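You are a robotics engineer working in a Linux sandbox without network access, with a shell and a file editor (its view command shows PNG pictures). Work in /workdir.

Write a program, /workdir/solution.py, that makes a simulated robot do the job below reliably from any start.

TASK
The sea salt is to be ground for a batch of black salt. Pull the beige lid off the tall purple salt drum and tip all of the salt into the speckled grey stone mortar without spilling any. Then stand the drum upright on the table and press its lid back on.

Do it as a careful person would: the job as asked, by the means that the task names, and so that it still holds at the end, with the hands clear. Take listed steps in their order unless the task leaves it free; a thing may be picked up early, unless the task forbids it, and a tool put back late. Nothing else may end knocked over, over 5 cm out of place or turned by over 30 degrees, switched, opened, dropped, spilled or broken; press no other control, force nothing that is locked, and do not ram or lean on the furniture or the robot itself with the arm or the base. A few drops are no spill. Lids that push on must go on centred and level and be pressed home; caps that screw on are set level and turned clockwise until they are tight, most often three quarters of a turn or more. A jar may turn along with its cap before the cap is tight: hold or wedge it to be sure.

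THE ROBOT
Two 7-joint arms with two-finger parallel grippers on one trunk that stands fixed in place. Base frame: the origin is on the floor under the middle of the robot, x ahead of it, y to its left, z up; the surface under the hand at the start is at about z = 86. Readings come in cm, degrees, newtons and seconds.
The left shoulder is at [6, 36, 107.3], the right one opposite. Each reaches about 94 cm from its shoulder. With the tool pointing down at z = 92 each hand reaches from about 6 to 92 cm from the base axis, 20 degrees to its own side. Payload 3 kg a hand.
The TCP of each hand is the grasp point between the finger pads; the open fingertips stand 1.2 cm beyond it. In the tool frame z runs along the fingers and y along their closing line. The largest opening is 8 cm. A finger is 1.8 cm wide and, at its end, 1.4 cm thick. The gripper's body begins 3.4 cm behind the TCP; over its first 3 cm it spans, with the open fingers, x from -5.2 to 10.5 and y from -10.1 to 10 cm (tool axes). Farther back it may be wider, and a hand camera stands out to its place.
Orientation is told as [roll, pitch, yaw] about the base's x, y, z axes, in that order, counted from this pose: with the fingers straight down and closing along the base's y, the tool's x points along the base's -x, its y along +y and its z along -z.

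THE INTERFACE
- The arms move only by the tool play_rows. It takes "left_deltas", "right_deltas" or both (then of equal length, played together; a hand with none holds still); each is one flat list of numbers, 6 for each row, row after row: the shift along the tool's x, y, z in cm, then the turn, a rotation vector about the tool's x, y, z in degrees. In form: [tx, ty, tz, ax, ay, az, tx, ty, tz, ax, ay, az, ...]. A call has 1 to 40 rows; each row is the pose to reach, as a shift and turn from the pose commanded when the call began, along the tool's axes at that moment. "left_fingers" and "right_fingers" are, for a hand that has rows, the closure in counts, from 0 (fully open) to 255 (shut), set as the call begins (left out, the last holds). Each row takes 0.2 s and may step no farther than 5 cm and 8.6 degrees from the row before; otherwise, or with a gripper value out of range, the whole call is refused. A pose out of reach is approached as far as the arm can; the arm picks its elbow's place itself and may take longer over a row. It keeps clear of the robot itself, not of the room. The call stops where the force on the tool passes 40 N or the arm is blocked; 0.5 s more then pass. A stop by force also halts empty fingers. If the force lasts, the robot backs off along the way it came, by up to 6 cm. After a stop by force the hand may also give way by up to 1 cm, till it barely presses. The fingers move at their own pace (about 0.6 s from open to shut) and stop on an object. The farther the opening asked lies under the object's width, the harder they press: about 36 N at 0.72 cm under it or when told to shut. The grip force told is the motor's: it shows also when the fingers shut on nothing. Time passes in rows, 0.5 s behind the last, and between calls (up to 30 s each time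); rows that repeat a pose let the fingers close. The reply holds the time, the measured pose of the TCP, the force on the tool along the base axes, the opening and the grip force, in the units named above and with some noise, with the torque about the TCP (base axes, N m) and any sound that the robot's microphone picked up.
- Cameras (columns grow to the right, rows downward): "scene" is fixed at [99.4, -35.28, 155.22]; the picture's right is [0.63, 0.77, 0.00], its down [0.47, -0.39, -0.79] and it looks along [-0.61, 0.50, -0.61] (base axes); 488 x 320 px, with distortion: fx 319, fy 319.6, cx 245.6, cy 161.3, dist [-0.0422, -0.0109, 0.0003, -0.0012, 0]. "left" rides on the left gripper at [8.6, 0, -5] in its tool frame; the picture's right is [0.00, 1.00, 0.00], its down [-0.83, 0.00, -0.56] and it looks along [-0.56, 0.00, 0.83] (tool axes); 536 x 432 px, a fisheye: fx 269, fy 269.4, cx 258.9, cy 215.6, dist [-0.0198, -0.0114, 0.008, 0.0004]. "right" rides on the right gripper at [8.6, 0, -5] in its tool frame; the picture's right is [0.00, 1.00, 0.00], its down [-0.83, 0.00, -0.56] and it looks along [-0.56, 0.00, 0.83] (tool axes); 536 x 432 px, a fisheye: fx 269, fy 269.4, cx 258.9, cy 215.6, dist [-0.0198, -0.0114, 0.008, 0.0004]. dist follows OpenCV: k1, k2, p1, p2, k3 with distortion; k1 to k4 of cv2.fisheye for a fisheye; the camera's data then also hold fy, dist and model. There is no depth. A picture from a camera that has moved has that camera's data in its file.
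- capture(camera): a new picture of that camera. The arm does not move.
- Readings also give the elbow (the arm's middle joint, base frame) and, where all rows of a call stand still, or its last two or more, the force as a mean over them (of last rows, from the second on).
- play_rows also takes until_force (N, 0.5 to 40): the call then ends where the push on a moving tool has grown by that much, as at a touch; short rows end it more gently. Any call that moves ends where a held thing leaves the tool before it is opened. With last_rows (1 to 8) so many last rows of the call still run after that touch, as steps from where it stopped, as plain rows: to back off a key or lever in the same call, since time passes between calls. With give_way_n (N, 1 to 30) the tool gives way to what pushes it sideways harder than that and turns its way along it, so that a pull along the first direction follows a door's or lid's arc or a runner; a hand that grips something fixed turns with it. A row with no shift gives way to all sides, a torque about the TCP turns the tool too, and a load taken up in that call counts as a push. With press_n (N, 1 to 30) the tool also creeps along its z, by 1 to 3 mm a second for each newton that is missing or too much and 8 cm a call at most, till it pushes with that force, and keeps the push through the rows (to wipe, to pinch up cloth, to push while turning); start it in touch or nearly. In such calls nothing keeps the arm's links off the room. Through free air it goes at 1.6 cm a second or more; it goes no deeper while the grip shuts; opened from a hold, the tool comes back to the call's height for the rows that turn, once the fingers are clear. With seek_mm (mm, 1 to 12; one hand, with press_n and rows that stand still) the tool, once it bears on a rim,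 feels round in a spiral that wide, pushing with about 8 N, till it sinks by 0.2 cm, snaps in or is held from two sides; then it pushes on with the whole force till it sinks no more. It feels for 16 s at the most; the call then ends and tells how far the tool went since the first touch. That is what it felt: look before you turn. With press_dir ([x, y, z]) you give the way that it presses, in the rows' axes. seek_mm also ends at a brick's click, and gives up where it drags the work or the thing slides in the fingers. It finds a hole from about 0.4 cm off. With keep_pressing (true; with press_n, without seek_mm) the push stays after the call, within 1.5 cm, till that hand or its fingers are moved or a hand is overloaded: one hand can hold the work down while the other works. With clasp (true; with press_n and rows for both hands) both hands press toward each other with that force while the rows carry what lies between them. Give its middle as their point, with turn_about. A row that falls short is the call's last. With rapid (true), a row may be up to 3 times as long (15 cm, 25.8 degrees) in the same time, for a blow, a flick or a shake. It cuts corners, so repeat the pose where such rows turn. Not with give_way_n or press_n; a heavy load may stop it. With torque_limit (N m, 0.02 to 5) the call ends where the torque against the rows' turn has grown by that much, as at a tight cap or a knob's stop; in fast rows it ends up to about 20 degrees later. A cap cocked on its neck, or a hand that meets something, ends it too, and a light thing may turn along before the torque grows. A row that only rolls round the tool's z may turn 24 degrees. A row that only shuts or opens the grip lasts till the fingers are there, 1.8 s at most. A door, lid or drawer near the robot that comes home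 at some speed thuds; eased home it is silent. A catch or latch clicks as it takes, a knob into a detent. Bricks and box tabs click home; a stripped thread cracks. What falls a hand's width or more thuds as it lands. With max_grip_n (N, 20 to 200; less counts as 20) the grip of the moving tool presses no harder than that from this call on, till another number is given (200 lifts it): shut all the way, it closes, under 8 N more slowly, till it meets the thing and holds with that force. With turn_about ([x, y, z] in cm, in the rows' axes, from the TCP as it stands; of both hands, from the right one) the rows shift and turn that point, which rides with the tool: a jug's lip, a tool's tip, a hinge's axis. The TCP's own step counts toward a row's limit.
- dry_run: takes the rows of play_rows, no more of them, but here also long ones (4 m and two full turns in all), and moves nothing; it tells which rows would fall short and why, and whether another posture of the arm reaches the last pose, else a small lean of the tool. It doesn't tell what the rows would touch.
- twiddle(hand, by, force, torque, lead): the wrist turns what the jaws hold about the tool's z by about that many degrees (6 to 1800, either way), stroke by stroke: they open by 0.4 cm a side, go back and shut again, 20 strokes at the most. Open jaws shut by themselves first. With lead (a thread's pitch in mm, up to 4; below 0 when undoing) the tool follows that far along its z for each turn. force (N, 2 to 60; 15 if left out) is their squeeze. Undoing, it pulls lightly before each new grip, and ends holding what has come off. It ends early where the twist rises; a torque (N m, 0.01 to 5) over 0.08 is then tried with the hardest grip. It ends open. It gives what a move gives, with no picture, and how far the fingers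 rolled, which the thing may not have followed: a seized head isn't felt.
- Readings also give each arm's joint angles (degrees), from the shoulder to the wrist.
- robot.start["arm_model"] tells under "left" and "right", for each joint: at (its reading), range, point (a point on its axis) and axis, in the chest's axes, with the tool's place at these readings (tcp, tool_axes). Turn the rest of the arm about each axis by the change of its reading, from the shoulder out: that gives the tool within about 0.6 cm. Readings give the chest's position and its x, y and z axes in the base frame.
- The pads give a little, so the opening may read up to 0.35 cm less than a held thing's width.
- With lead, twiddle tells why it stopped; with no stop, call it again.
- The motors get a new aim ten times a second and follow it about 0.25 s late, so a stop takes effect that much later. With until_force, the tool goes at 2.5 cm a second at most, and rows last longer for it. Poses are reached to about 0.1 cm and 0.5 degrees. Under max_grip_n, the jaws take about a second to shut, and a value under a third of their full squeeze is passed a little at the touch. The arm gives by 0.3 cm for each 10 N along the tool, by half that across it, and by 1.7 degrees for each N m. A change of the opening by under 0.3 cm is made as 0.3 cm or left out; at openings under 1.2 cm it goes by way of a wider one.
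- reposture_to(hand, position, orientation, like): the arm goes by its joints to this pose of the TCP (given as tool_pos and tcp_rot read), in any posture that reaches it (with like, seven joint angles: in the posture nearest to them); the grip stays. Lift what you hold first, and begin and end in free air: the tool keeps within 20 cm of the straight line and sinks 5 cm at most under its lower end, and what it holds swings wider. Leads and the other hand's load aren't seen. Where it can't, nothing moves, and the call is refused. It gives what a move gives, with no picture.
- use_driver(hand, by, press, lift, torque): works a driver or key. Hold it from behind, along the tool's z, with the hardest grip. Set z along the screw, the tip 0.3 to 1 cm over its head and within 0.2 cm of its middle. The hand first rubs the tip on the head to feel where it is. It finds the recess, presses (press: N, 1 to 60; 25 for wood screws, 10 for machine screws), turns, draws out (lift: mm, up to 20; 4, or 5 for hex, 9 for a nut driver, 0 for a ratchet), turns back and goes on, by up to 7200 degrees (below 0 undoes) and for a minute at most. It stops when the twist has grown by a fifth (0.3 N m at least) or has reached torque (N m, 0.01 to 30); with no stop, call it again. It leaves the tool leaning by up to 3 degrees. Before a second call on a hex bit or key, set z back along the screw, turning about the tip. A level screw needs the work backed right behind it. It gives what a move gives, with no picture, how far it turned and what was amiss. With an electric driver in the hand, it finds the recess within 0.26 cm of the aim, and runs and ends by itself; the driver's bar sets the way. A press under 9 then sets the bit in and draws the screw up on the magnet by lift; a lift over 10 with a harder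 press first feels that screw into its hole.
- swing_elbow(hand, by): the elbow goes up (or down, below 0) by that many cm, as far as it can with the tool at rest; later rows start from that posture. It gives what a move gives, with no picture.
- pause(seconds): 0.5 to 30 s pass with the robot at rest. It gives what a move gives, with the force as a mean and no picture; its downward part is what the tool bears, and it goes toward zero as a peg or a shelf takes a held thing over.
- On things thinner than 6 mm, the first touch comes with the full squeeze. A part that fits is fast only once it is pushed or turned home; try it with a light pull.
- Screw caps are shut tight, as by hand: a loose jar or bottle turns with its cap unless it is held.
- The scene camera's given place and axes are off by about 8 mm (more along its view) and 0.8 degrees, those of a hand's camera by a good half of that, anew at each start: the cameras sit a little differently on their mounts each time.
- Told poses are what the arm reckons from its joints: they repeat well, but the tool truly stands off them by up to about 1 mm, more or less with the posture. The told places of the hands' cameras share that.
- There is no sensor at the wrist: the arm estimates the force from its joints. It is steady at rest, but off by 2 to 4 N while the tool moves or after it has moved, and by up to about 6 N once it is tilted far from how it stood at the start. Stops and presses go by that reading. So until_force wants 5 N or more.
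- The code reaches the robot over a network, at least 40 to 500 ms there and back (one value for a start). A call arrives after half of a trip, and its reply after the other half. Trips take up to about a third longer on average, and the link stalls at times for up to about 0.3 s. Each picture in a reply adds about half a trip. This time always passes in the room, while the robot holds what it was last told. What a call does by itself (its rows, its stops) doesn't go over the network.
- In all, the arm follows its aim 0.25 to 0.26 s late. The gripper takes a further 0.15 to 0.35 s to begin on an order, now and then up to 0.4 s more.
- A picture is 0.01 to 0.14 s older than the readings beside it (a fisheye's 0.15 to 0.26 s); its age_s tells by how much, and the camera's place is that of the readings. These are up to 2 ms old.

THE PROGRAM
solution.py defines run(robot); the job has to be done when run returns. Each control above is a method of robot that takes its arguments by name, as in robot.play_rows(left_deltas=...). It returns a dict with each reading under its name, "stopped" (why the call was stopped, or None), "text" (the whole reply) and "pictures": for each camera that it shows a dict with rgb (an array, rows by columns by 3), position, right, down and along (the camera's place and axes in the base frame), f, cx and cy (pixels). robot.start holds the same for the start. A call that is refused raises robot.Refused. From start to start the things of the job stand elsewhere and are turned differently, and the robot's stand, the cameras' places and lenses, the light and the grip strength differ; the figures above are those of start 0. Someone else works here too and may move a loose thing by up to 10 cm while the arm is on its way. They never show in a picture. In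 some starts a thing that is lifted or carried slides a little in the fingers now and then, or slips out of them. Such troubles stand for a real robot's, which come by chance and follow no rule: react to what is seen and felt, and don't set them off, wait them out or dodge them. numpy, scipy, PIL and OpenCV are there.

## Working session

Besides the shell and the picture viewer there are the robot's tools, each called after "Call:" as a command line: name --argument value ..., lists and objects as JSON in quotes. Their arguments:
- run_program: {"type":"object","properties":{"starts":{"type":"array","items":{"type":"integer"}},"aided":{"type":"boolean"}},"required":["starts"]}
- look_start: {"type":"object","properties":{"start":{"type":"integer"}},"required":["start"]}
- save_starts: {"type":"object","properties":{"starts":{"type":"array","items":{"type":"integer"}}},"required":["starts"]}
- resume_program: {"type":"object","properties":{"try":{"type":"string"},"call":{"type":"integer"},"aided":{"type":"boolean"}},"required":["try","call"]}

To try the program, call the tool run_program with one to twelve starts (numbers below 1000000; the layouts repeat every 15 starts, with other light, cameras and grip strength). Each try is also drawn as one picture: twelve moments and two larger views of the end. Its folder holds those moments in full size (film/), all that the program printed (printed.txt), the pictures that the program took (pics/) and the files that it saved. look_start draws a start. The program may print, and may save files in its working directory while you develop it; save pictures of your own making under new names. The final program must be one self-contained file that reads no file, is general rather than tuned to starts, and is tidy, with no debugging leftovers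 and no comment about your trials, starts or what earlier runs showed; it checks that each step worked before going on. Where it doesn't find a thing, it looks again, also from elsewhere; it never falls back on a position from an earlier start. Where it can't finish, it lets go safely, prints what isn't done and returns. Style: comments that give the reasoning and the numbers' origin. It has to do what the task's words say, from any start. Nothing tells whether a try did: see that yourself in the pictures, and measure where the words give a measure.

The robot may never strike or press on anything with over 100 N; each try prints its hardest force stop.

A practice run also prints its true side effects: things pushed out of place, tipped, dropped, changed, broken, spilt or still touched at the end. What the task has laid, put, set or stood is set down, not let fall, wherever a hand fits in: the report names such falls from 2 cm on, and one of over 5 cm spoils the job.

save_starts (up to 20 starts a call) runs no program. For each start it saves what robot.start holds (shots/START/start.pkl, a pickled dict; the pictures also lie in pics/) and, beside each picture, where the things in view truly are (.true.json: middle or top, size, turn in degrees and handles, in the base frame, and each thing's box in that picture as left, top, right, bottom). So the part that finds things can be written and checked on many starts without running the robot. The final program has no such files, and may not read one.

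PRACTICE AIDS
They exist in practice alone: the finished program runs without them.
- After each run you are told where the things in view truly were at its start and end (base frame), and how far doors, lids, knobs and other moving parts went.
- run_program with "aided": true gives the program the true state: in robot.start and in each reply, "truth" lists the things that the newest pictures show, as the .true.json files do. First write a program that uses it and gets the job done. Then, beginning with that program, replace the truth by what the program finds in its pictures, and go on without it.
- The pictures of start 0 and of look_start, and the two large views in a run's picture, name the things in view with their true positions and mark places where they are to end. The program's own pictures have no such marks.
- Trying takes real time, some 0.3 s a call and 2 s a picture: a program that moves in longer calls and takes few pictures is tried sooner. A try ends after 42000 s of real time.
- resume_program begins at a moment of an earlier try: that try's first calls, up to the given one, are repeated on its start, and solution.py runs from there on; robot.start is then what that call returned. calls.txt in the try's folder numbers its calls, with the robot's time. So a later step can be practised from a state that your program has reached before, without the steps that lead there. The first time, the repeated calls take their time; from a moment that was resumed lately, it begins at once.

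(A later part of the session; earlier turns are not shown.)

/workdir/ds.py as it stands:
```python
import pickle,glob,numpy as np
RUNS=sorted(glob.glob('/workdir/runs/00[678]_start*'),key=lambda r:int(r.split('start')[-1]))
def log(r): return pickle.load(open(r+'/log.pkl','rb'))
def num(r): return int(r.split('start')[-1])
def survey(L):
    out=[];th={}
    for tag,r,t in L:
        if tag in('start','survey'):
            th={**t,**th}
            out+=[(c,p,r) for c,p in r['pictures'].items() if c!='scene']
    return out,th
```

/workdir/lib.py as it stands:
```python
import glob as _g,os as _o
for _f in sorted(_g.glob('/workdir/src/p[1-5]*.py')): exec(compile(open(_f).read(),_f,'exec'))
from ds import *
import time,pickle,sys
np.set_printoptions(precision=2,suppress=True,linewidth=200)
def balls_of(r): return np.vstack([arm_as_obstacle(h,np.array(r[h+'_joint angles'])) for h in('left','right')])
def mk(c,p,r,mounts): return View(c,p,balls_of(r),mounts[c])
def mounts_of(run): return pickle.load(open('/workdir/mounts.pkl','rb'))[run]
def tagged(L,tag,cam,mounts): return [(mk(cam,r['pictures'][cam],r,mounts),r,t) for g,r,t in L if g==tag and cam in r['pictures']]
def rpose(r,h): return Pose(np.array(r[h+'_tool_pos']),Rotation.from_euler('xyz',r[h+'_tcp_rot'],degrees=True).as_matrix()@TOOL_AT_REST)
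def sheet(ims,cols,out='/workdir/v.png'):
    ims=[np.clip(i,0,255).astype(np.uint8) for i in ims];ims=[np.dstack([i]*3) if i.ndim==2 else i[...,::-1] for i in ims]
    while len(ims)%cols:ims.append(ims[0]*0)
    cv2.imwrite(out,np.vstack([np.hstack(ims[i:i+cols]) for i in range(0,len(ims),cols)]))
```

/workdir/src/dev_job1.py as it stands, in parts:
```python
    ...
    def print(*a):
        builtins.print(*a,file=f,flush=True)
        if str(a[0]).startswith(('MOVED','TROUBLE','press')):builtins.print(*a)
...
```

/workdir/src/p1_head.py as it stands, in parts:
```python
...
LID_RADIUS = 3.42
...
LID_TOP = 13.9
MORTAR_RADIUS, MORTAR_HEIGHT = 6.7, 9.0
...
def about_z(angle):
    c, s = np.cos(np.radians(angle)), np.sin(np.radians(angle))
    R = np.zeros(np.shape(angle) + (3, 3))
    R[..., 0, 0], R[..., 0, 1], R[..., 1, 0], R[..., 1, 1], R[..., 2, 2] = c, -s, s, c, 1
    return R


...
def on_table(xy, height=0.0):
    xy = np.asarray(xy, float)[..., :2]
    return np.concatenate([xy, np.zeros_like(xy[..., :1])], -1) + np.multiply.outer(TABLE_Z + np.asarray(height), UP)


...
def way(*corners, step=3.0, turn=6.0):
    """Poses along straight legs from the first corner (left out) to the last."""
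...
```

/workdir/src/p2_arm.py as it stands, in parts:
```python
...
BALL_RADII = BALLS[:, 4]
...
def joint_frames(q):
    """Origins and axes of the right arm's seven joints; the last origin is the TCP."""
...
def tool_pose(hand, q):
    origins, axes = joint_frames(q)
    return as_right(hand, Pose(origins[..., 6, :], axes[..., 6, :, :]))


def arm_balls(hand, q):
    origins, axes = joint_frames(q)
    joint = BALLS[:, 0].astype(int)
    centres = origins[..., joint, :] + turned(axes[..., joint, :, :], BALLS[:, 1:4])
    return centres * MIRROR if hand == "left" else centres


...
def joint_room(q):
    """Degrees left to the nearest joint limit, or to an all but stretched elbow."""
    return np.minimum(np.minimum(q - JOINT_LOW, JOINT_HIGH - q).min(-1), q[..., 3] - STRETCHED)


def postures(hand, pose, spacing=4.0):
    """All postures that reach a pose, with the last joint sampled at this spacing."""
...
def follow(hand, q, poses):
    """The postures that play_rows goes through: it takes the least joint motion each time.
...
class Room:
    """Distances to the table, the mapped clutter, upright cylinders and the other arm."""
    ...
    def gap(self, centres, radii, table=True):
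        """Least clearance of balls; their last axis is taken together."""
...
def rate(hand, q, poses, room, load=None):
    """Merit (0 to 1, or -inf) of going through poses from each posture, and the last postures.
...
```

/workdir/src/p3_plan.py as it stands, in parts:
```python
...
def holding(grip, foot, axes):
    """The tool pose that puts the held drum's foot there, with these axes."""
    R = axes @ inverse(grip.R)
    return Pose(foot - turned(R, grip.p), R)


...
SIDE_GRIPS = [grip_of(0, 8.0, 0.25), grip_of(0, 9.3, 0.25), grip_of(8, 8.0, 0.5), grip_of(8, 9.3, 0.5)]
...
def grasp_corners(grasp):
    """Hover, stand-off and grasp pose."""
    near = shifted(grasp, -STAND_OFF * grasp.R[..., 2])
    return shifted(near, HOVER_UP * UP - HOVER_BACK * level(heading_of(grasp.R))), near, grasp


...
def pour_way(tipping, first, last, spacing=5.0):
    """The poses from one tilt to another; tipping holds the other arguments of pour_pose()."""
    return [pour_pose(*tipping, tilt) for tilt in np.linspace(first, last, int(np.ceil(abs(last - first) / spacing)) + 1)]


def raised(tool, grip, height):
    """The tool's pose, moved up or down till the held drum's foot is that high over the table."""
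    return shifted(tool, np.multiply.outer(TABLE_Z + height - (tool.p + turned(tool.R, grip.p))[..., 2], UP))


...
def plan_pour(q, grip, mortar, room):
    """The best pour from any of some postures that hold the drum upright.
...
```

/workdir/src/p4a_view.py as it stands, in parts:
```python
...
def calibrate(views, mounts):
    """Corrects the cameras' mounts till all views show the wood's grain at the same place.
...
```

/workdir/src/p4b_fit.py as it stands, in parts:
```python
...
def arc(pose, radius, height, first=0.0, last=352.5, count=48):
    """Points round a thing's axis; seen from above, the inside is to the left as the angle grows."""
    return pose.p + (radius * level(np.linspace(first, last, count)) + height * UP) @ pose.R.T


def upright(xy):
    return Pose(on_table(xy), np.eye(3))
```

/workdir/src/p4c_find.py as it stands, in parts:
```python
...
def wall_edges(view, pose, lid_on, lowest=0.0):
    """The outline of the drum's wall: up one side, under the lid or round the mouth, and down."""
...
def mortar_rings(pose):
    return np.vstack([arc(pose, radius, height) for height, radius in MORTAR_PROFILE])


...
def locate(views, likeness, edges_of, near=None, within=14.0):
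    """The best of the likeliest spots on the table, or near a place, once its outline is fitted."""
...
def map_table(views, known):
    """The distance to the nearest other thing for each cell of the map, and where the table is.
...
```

```bash
cd /workdir && cut -c1-330 runs/011_start30/detail.txt; echo; cut -c1-260 runs/011_start31/detail.txt
```

```text
   4.9 #1 survey [right] drum [60.8, 11.5, 92.8] 0 lid [60.8, 11.5, 99.6] 0 mortar [57.4, 27.7, 90.5] 0 gaps 7.99 7.99
  11.7 #2 survey [left] drum [60.8, 11.5, 92.8] 0 lid [60.8, 11.5, 99.6] 0 mortar [57.4, 27.7, 90.5] 0 gaps 7.99 7.99
  18.6 #3 survey [left] drum [60.8, 11.5, 92.8] 0 lid [60.8, 11.5, 99.6] 0 mortar [57.4, 27.7, 90.5] 0 gaps 7.99 7.99
  23.8 #4 survey [right] drum [60.8, 11.5, 92.8] 0 lid [60.8, 11.5, 99.6] 0 mortar [57.4, 27.7, 90.5] 0 gaps 7.99 7.99
  28.5 survey calibrate 0.9s 0.227
  28.5 survey locate 0.6s ([60.8  11.62] 0.676 0.708)
  28.5 survey locate 0.9s ([57.35 27.8 ] 0.843 0.898)
  28.5 take_drum plan_stations 1.0s (([46.  4.] -65.000 P[-8.   -0.    0.25]r[-127.28   -0.   -127.28] [-99.17  47.3  117.5  160.73 121.67  32.15   6.94] [-20.79  -3.46  35.69 113.86  37.19  78.9   69.05]) ([52. -2.] -65.000 P[-8.   -0.    0.25]r[-127.28   -0.   -127.28] [-28.55 -16.77  52.36 153.01 136.02  70.95  35.11] [  5.52
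  28.5 take_drum plan_fetch 0.3s (0.909 left P[-8.   -0.    0.25]r[-127.28   -0.   -127.28] 15.000 [ -20.24   -5.92   66.09  143.74 -110.82   68.3   -33.22] ([46.  4.] -65.000 P[-8.   -0.    0.25]r[-127.28   -0.   -127.28] [-99.17  47.3  117.5  160.73 121.67  32.15   6.94] [-20.79  -3.46  35.69 113.86  37.19  78.9   69.05]) 40.0
  43.5 #5 take_drum/grasp [left] drum [60.8, 11.5, 92.8] 0 lid [60.8, 11.5, 99.6] 0 mortar [57.4, 27.7, 90.5] 0 gaps 7.99 7.99
  45.1 #6 take_drum/grasp [right] drum [60.8, 11.5, 92.8] 0 lid [60.8, 11.5, 99.6] 0 mortar [57.4, 27.7, 90.5] 0 gaps 7.99 7.99
  45.1 take_drum/grasp/find_drum fit 0.0s (P[60.64 11.36 86.  ]r[0. 0. 0.] 0.799)
  45.1 take_drum/grasp/find_mortar locate 0.2s ([57.48 27.89] 0.625 0.818)
  53.5 #7 take_drum/grasp [left] drum [60.8, 11.5, 92.8] 0 lid [60.8, 11.5, 99.6] 0 mortar [57.4, 27.7, 90.5] 0 gaps 7.99 7.99
  53.5 take_drum/grasp/find_drum fit 0.0s (P[60.61 11.3  86.  ]r[0. 0. 0.] 0.833)
  64.2 #8 take_drum/stand_drum/check_grip [left] drum [46.1, 4.1, 94.8] 0 in left [-1.2   0.03  0.44] lid [46.1, 4.2, 101.5] 0 mortar [57.4, 27.7, 90.5] 0 gaps 6.41 7.99
  64.2 take_drum/stand_drum/check_grip measure_grip 0.1s (P[-8.17  0.    0.22]r[126.55  -0.   128.  ] 0.636)
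  68.1 take_drum/stand_drum/move/play play_rows stopped in row 9 (left hand): the force on the tool changed by as much as was asked; the c  [-2.5  0.2  1.3] [ 1.8 -0.7  0.4]
  84.8 #9 take_drum/grasp [left] drum [46.1, 4.1, 92.8] 0 lid [46.1, 4.1, 99.6] 0 mortar [57.4, 27.7, 90.5] 0 gaps 7.99 7.99
  86.5 #10 take_drum/grasp [right] drum [46.1, 4.1, 92.8] 0 lid [46.1, 4.1, 99.6] 0 mortar [57.4, 27.7, 90.5] 0 gaps 7.99 7.99
  86.5 take_drum/grasp/find_drum fit 0.0s (P[45.96  4.34 86.  ]r[0. 0. 0.] 0.727)
  86.5 take_drum/grasp/find_mortar locate 0.2s ([57.33 27.85] 0.589 0.947)
  95.0 #11 take_drum/grasp [left] drum [46.1, 4.1, 92.8] 0 lid [46.1, 4.1, 99.6] 0 mortar [57.4, 27.7, 90.5] 0 gaps 7.99 7.99
  95.0 take_drum/grasp/find_drum fit 0.0s (P[45.88  4.34 86.  ]r[0. 0. 0.] 0.712)
 111.7 pull_lid/move/play play_rows None heard: pop [ 0.4 -3.2 -1.8] [ 1.6  1.3 -1.6]
 114.3 #12 empty_drum/peek/check_lid [right] drum [46.0, 4.1, 92.8] 0 lid [49.0, -2.3, 102.5] 0 in right [-0.02  0.03 -0.16] mortar [57.4, 27.7, 90.5] 0 gaps 6.41 6.98
 114.3 empty_drum/peek/check_lid measure_lid 0.0s (P[-0.02  0.03 -0.26]r[ 80.25 125.96  24.61] 0.803)
 114.3 empty_drum/peek fit 0.0s (P[45.97  4.08 86.13]r[0. 0. 0.] 0.845)
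 114.3 empty_drum/peek salt_share 0.0s 0.400
 114.3 empty_drum/pour plan_wait 0.2s (None (-inf 0 0.000 0.000))
 117.2 #13 put_in_order/shut_drum/peek/check_lid [right] drum [46.0, 4.1, 92.8] 0 lid [49.0, -2.3, 102.5] 0 in right [-0.02  0.03 -0.16] mortar [57.4, 27.7, 90.5] 0 gaps 6.41 6.98
 117.2 put_in_order/shut_drum/peek/check_lid measure_lid 0.0s (P[-0.04  0.03 -0.25]r[ 80.1  125.73  24.79] 0.809)
 117.2 put_in_order/shut_drum/peek fit 0.0s (P[45.98  4.09 86.11]r[0. 0. 0.] 0.847)
 117.2 put_in_order/shut_drum/peek salt_share 0.0s 0.408
 121.0 #14 put_in_order/shut_drum/press_lid/check_lid [right] drum [46.0, 4.1, 92.8] 0 lid [45.9, 4.2, 101.2] 0 in right [ 0.06  0.03 -0.18] mortar [57.4, 27.7, 90.5] 0 gaps 6.41 6.98
 121.0 put_in_order/shut_drum/press_lid/check_lid measure_lid 0.0s (P[ 0.05  0.06 -0.2 ]r[ 78.72 123.57  26.41] 0.908)
 131.0 put_in_order/shut_drum/press_lid/move/play play_rows None heard: snap [ 1.2 -0.8 -1.6] [-2.1 -0.2 15.9]
 145.1 #15 survey [right] drum [46.0, 4.1, 92.8] 0 lid [46.0, 4.1, 99.6] 0 mortar [57.4, 27.7, 90.5] 0 gaps 7.99 7.99
 154.1 #16 survey [left] drum [46.0, 4.1, 92.8] 0 lid [46.0, 4.1, 99.6] 0 mortar [57.4, 27.7, 90.5] 0 gaps 7.99 7.99
 161.1 #17 survey [left] drum [46.0, 4.1, 92.8] 0 lid [46.0, 4.1, 99.6] 0 mortar [57.4, 27.7, 90.5] 0 gaps 7.99 7.99
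 166.6 #18 survey [right] drum [46.0, 4.1, 92.8] 0 lid [46.0, 4.1, 99.6] 0 mortar [57.4, 27.7, 90.5] 0 gaps 7.99 7.99
 170.9 survey calibrate 1.4s 0.241
 170.9 survey locate 0.4s ([45.94  4.11] 0.627 0.782)
 170.9 survey locate 0.6s ([57.14 27.76] 0.851 0.936)
 170.9 take_drum plan_stations 0.3s (([45.94  4.11] -65.000 P[-8.   -0.    0.25]r[-127.28   -0.   -127.28] [-99.44  47.51 117.59 160.89 121.46  32.04   7.05] [-19.98  -3.5   35.01 113.94  37.21  78.8   69.15]))

   4.5 #1 survey [right] drum [69.3, 22.1, 92.8] 0 lid [69.3, 22.1, 99.6] 0 mortar [60.3, -0.4, 90.5] 0 gaps 8.02 8.02
  10.5 #2 survey [left] drum [69.3, 22.1, 92.8] 0 lid [69.3, 22.1, 99.6] 0 mortar [60.3, -0.4, 90.5] 0 gaps 8.02 8.02
  16.8 #3 survey [left] drum [69.3, 22.1, 92.8] 0 lid [69.3, 22.1, 99.6] 0 mortar [60.3, -0.4, 90.5] 0 gaps 8.02 8.02
  21.4 #4 survey [right] drum [69.3, 22.1, 92.8] 0 lid [69.3, 22.1, 99.6] 0 mortar [60.3, -0.4, 90.5] 0 gaps 8.02 8.02
  24.8 survey calibrate 1.0s 0.216
  24.8 survey locate 0.6s ([69.27 21.96] 0.445 0.580)
  24.8 survey locate 1.0s ([60.22 -0.57] 0.874 0.879)
  24.8 take_drum plan_stations 1.4s (([61. 25.] -65.000 P[-8.   -0.    0.25]r[-127.28   -0.   -127.28] [ -0.87   2.19 -18.12 139.04  95.12  86.75  38.77] [18.25 46.56 19.68 45.97 20.67 85.2  95.52]) ([52. 28.] -65.000 P[-9.3  -0.    0.25]r[-127.28   -0.   -127
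  24.8 take_drum plan_fetch 0.3s (0.980 left P[-8.   -0.    0.25]r[-127.28   -0.   -127.28] -65.000 [-83.68  56.98  85.83 127.16  61.02  35.02  48.84] ([61. 25.] -65.000 P[-8.   -0.    0.25]r[-127.28   -0.   -127.28] [ -0.87   2.19 -18.12 139.04  95.12  86.75 
  40.7 #5 take_drum/grasp [left] drum [69.3, 22.1, 92.8] 0 lid [69.3, 22.1, 99.6] 0 mortar [60.3, -0.4, 90.5] 0 gaps 8.02 8.02
  42.0 #6 take_drum/grasp [right] drum [69.3, 22.1, 92.8] 0 lid [69.3, 22.1, 99.6] 0 mortar [60.3, -0.4, 90.5] 0 gaps 8.02 8.02
  42.0 take_drum/grasp/find_drum fit 0.0s (P[69.2  22.13 86.  ]r[0. 0. 0.] 0.679)
  42.0 take_drum/grasp/find_mortar locate 0.2s ([60.29 -0.51] 0.558 0.587)
  50.6 #7 take_drum/grasp [left] drum [69.3, 22.1, 92.8] 0 lid [69.3, 22.1, 99.6] 0 mortar [60.3, -0.4, 90.5] 0 gaps 8.02 8.02
  50.6 take_drum/grasp/find_drum fit 0.0s (P[69.1  22.19 86.  ]r[0. 0. 0.] 0.701)
  59.1 #8 take_drum/stand_drum/check_grip [left] drum [61.1, 24.9, 94.8] 0 in left [-1.2  -0.04  0.37] lid [61.1, 24.9, 101.6] 0 mortar [60.3, -0.4, 90.5] 0 gaps 6.35 8.02
  59.1 take_drum/stand_drum/check_grip measure_grip 0.1s (P[-8.1   0.    0.23]r[-127.04   -0.   -127.52] 0.559)
  62.7 take_drum/stand_drum/move/play play_rows stopped in row 9 (left hand): the force on the tool changed by as much as was asked; the c  [-1.3  3.3  0.1] [ 1.3 -3.5  4.6]
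  75.5 #9 take_drum/grasp [left] drum [61.0, 24.9, 92.8] 0 lid [61.0, 24.9, 99.6] 0 mortar [60.3, -0.4, 90.5] 0 gaps 8.02 8.02
  76.9 #10 take_drum/grasp [right] drum [61.0, 24.9, 92.8] 0 lid [61.0, 24.9, 99.6] 0 mortar [60.3, -0.4, 90.5] 0 gaps 8.02 8.02
  76.9 take_drum/grasp/find_drum fit 0.0s (P[60.9  24.96 86.  ]r[0. 0. 0.] 0.706)
  76.9 take_drum/grasp/find_mortar locate 0.2s ([60.22 -0.44] 0.561 0.573)
  84.7 #11 take_drum/grasp [left] drum [61.0, 24.9, 92.8] 0 lid [61.0, 24.9, 99.6] 0 mortar [60.3, -0.4, 90.5] 0 gaps 8.02 8.02
  84.7 take_drum/grasp/find_drum fit 0.0s (P[60.81 25.02 86.  ]r[0. 0. 0.] 0.704)
 103.1 pull_lid/move/play play_rows None heard: pop [-0.1  2.6  2. ] [ 1.2 -1.9  1.5]
 105.4 #12 empty_drum/peek/check_lid [right] drum [60.9, 24.8, 92.8] 0 lid [63.9, 18.3, 102.6] 0 in right [ 0.04 -0.01 -0.22] mortar [60.3, -0.4, 90.5] 0 gaps 6.31 6.95
 105.4 empty_drum/peek/check_lid measure_lid 0.0s (P[-0.08  0.   -0.3 ]r[ 80.13 125.78  24.75] 0.928)
 105.4 empty_drum/peek fit 0.0s (P[60.91 24.75 86.04]r[0. 0. 0.] 0.771)
 105.4 empty_drum/peek salt_share 0.0s 0.221
 105.4 empty_drum/pour plan_wait 0.2s (3 (0.833 0 -118.000 -30.000))
 119.1 #13 empty_drum/pour/aim_pour/check_grip [left] drum [73.4, 7.5, 102.5] 60 in left [-1.26 -0.04  0.51] lid [56.1, -14.6, 114.6] 0 in right [ 0.06 -0.01 -0.23] mortar [60.3, -0.4, 90.5] 0 gaps 6.31 6.95
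 119.1 empty_drum/pour/aim_pour/check_grip measure_grip 0.1s (P[-8.07  0.    0.38]r[-127.18   -0.   -127.38] 0.777)
 119.1 empty_drum/pour/aim_pour/find_mortar locate 0.1s ([60.14 -0.54] 0.781 0.841)
 124.0 #14 empty_drum/pour/aim_pour/check_grip [left] drum [67.8, 4.2, 100.3] 85 in left [-1.24  0.03  0.46] lid [56.1, -14.6, 114.6] 0 in right [ 0.05 -0.01 -0.22] mortar [60.3, -0.4, 90.5] 0 gaps 6.31 6.95
 124.0 empty_drum/pour/aim_pour/check_grip measure_grip 0.1s (P[-8.04  0.    0.5 ]r[-127.69   -0.   -126.87] 0.691)
 124.0 empty_drum/pour/aim_pour/find_mortar locate 0.1s ([60.24 -0.25] 0.861 0.558)
 150.1 #15 empty_drum/stand_drum/check_grip [left] drum [60.8, 25.0, 104.3] 1 in left [-1.26  0.02  0.47] lid [56.1, -14.6, 114.6] 0 in right [ 0.07  0.   -0.21] mortar [60.3, -0.4, 90.5] 0 gaps 6.27 6.95
 150.1 empty_drum/stand_drum/check_grip measure_grip 0.1s (P[-8.1   0.    0.45]r[-127.73   -0.   -126.83] 0.667)
 154.3 empty_drum/stand_drum/move/play play_rows stopped in row 9 (left hand): the force on the tool changed by as much as was asked; the c  [1.  1.8 1.6] [ 2.  -1.3  4. ]
 165.2 #16 empty_drum/peek/check_lid [right] drum [60.8, 25.1, 92.8] 0 lid [63.9, 18.4, 102.6] 0 in right [ 0.02 -0.04 -0.22] mortar [60.3, -0.4, 90.5] 0 gaps 6.27 6.95
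 165.2 empty_drum/peek/check_lid measure_lid 0.0s (P[-0.02 -0.03 -0.34]r[ 80.45 126.27  24.37] 0.916)
 165.2 empty_drum/peek fit 0.0s (P[60.84 25.06 86.01]r[0. 0. 0.] 0.776)
 165.2 empty_drum/peek salt_share 0.0s 0.000
 167.4 #17 put_in_order/shut_drum/peek/check_lid [right] drum [60.8, 25.1, 92.8] 0 lid [63.9, 18.4, 102.6] 0 in right [ 0.02 -0.04 -0.22] mortar [60.3, -0.4, 90.5] 0 gaps 6.27 6.95
 167.4 put_in_order/shut_drum/peek/check_lid measure_lid 0.0s (P[-0.02 -0.03 -0.34]r[ 80.38 126.16  24.46] 0.917)
 167.4 put_in_order/shut_drum/peek fit 0.0s (P[60.84 25.06 86.03]r[0. 0. 0.] 0.776)
 167.4 put_in_order/shut_drum/peek salt_share 0.0s 0.000
 170.6 #18 put_in_order/shut_drum/press_lid/check_lid [right] drum [60.8, 25.1, 92.8] 0 lid [60.8, 25.2, 101.1] 0 in right [ 0.03 -0.04 -0.24] mortar [60.3, -0.4, 90.5] 0 gaps 6.27 6.95
 170.6 put_in_order/shut_drum/press_lid/check_lid measure_lid 0.0s (P[-0.05  0.03 -0.19]r[ 77.42 121.53  27.9 ] 0.978)
 180.9 put_in_order/shut_drum/press_lid/move/play play_rows None heard: snap [-0.7  2.   1.1] [-4.  -2.7 16.6]
```

```bash
cd /workdir && python3 - <<'E'
from lib import *
L=log('runs/011_start30')
for i in (9,11,12): print(L[i][0],np.array(L[i][1]['left_joint angles']),np.array(L[i][1]['right_joint angles']))
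q=np.array([-99.17,47.3,117.5,160.73,121.67,32.15,6.94])
c=grasp_corners(holding(SIDE_GRIPS[0],on_table([46,4]),about_z(-65.)))
for st in (3,1,.3): print(st,follow('left',q[None],way(*c,step=st))[0][0,-1])
print(follow('left',q[None],way(*c,step=3))[0][0])
print(follow('left',np.array(L[9][1]['left_joint angles'])[None],way(*c,step=1))[0][0,-1])
E
```

```text
take_drum/grasp [-100.5   45.7  118.8  161.   121.4   33.5    8.3] [  3.6 -41.9  -2.5 145.3  60.7  51.5  96.4]
take_drum/grasp [-57.6  32.1  73.  154.2 125.1  56.5  -6. ] [  3.6 -41.9  -2.5 145.3  60.7  51.5  96.4]
empty_drum/peek/check_lid [-50.6  34.4  70.4 150.1 128.6  54.8  -7.9] [-10.5   3.8  40.3 125.5  40.2  56.   70.1]
3 [-49.99  35.07  70.15 149.52 128.88  54.4   -8.45]
1 [-50.77  36.49  70.76 149.35 128.61  53.33  -9.32]
0.3 [-51.05  37.03  70.98 149.28 128.52  52.93  -9.64]
[[-94.48  42.14 111.54 160.16 122.79  37.97   3.92]
 [-88.03  36.95 104.36 159.26 123.78  44.01   1.56]
 [-79.14  32.22  95.25 158.01 124.79  50.02  -0.32]
 [-67.56  29.98  83.69 156.24 125.6   54.66  -2.65]
 [-56.79  32.71  72.7  153.73 125.58  56.21  -6.57]
 [-53.31  33.89  71.39 151.65 127.29  55.31  -7.54]
 [-49.99  35.07  70.15 149.52 128.88  54.4   -8.45]]
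[-49.28  33.88  69.59 149.66 129.11  55.31  -7.72]
```

```bash
cd /workdir && cat >> lib.py <<'E'
def state(run):
    L=log(run);m={'left':np.zeros(6),'right':np.zeros(6)}
    views=[mk(c,p,r,m) for g,r,t in L[:5] for c,p in r['pictures'].items() if c!='scene'];calibrate(views,m)
    D=locate(views,drum_likeness,lambda v,p:wall_edges(v,p,True)).xy;M=locate(views,mortar_likeness,mortar_edges).xy
    cl,table=map_table(views,[np.vstack([arc(upright(D),LID_RADIUS,h) for h in(0,LID_TOP)]),mortar_rings(upright(M))])
    return L,m,views,D,M,Room(cl,[(M,MORTAR_RADIUS,9)]),table
def J(r,h): return np.array(r[h+'_joint angles'])
def why(hand,q,poses,room,load=None):
    path,miss=follow(hand,q,poses);steps=np.abs(np.diff(np.concatenate([np.asarray(q)[:,None],path],1),axis=1)).max((1,2))
    return np.c_[miss,steps,joint_room(path).min(1),room.gap(arm_balls(hand,path),BALL_RADII).min(1)],path
E
python3 - <<'E'
from lib import *
L,m,views,D,M,room,table=state('runs/011_start30')
grip=SIDE_GRIPS[0]
for q in (np.array([-49.99,35.07,70.15,149.52,128.88,54.4,-8.45]),J(L[12][1],'left')):
    print(plan_pour(q[None],grip,M,room))
    heading,skew=(a.ravel() for a in np.meshgrid(np.arange(-130.0,-9,12),(-45.0,-30.0,-15.0,0.0)))
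    Q=np.tile(q,(len(skew),1));now=tool_pose('left',Q);t=pour_way((grip,M,heading,skew),0,140)
    w,path=why('left',Q,way(now,raised(now,grip,11.5),t[0],step=4)+t[1:],room)
    k=(w[:,0]<.5)&(w[:,1]<25)&(w[:,2]>0);print(np.c_[heading,skew,w][k])
print(path[k][0][::2])
E
```

```text
Pour(merit=np.float64(-inf), which=np.int64(0), heading=np.float64(-130.0), skew=np.float64(-45.0))
[]
Pour(merit=np.float64(-inf), which=np.int64(0), heading=np.float64(-130.0), skew=np.float64(-45.0))
[]Traceback (most recent call last):
  File "<stdin>", line 10, in <module>
IndexError: index 0 is out of bounds for axis 0 with size 0
```

```bash
cd /workdir && python3 - <<'E'
from lib import *
L,m,views,D,M,room,table=state('runs/011_start30')
grip=SIDE_GRIPS[0]
corners=grasp_corners(holding(grip,on_table([46,4.]),about_z(-65.)))
q=postures('left',corners[2],4.);q=q[(q[:,4]>0)&(np.abs(q[:,2])<80)]
me,hv=rate('left',q,way(*corners[::-1]),room)
back=follow('left',hv,way(*corners))[0][:,-1]
for a,b,c,d in zip(q,me,hv,back):
    if b>0:
        p=plan_pour(a[None],grip,M,room);p2=plan_pour(d[None],grip,M,room)
        print(a.round(),round(b,2),c.round(),np.abs(d-a).max().round(1),round(p.merit,2),p.heading,p.skew,round(p2.merit,2))
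E
```

```text
[-58.  58.  76. 147. 127.  37. -23.] 0.47 [-90.  62. 109. 158. 126.  19.  -8.] 1.6 -inf -130.0 -45.0 -inf
[-57.  52.  75. 147. 127.  42. -19.] 0.82 [-93.  57. 111. 159. 124.  23.  -2.] 2.2 -inf -130.0 -45.0 -inf
[-55.  46.  74. 148. 127.  46. -15.] 0.85 [-96.  52. 114. 160. 122.  28.   3.] 3.0 0.29 -58.0 -45.0 -inf
[-52.  39.  72. 149. 128.  51. -11.] 0.83 [-99.  47. 117. 161. 122.  32.   7.] 4.2 0.87 -94.0 -15.0 -inf
[-35.  20.  57. 151. 133.  66.   1.] 0.64 [-30. -37.  50. 169. 136.  85.  45.] 5.1 -inf -130.0 -45.0 -inf
[-21.  14.  44. 152. 135.  71.   5.] 0.66 [-19. -31.  38. 168. 132.  79.  40.] 2.4 0.78 -70.0 -30.0 0.78
[  6.  11.  18. 153. 137.  75.   9.] 0.69 [  4. -25.  14. 166. 128.  70.  33.] 0.5 0.54 -46.0 -30.0 0.55
[ 43.  10. -17. 153. 140.  79.  13.] 0.73 [ 38. -25. -20. 165. 124.  58.  26.] 0.7 -inf -130.0 -45.0 -inf
[ 70.  14. -43. 154. 143.  83.  17.] 0.77 [ 61. -32. -43. 163. 122.  48.  19.] 2.8 0.78 -94.0 -30.0 0.63
```

```bash
cd /workdir && python3 - <<'E'
from lib import *
L,m,views,D,M,room,table=state('runs/011_start30')
grip=SIDE_GRIPS[0]
corners=grasp_corners(holding(grip,on_table([46,4.]),about_z(-65.)))
q=postures('left',corners[2],4.);q=q[np.argmin(np.abs(q-[-52,39,72,149,128,51,-11]).sum(1))]
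def smin(q):
    o,a=joint_frames(q);spin=np.stack([a[:,k,:,1 if k%2 else 2] for k in range(7)],1)
    return np.linalg.svd(np.concatenate([np.cross(spin,o[:,6:]-o)/100,spin],-1))[1][:,-1]
out=[]
for q0 in(q,J(L[12][1],'left')):
    now=tool_pose('left',q0);t=pour_way((grip,M,-94.,-15.),0,140)
    w,path=why('left',q0[None],way(now,raised(now,grip,11.5),t[0],step=4)+t[1:],room);print(w);out.append(np.c_[path[0].round(),100*smin(path[0])])
n=min(map(len,out));print(np.hstack([o[:n] for o in out])[:20])
E
```

```text
[[ 0.5  14.94 23.    2.85]]
[[ 0.6  14.68 21.66  2.85]]
[[-60.    35.    83.   151.   130.    49.    -6.    10.82 -60.    29.    83.   152.   131.    53.    -2.     8.92]
 [-70.    34.    94.   151.   132.    45.    -2.    10.55 -72.    28.    97.   152.   132.    49.     2.     8.93]
 [-77.    36.   105.   150.   133.    39.    -0.    12.15 -81.    32.   108.   152.   132.    42.     4.    11.42]
 [-81.    41.   103.   150.   119.    36.     7.    12.68 -84.    36.   105.   151.   119.    40.    11.    11.64]
 [-84.    45.   101.   150.   104.    35.    17.    12.84 -87.    39.   102.   151.   105.    40.    19.    11.79]
 [-88.    46.    98.   149.    90.    37.    27.    13.3  -90.    40.    99.   149.    92.    43.    27.    12.05]
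 [-90.    45.    95.   146.    78.    43.    35.    13.93 -91.    39.    95.   146.    81.    48.    34.    12.41]
 [-91.    44.    90.   143.    68.    50.    41.    14.46 -91.    39.    89.   143.    72.    54.    40.    12.97]
 [-90.    44.    85.   138.    61.    57.    46.    15.15 -89.    39.    83.   138.    64.    60.    44.    13.93]
 [-88.    44.    79.   132.    54.    63.    50.    16.05 -87.    40.    77.   132.    57.    66.    48.    15.22]
 [-85.    46.    74.   125.    48.    69.    53.    16.92 -84.    43.    72.   125.    51.    72.    52.    16.45]
 [-82.    49.    70.   118.    43.    76.    57.    17.36 -81.    46.    68.   117.    45.    78.    55.    17.13]
 [-79.    52.    66.   109.    38.    82.    60.    17.09 -77.    50.    64.   109.    40.    84.    58.    17.  ]
 [-79.    50.    67.   109.    36.    81.    60.    16.71 -78.    47.    65.   108.    38.    83.    58.    16.62]
 [-79.    47.    67.   108.    34.    80.    59.    16.32 -78.    45.    65.   108.    36.    82.    58.    16.23]
 [-79.    44.    67.   109.    32.    79.    59.    15.92 -78.    42.    65.   108.    34.    80.    57.    15.83]
 [-80.    42.    68.   109.    30.    78.    58.    15.5  -78.    39.    65.   109.    33.    79.    57.    15.42]
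 [-80.    39.    68.   109.    28.    76.    58.    15.06 -78.    37.    66.   109.    31.    77.    56.    14.97]
 [-80.    36.    68.   110.    27.    74.    57.    14.57 -78.    34.    66.   110.    29.    75.    55.    14.49]
 [-80.    33.    69.   111.    25.    72.    56.    14.02 -78.    31.    66.   111.    28.    73.    55.    13.96]]
```

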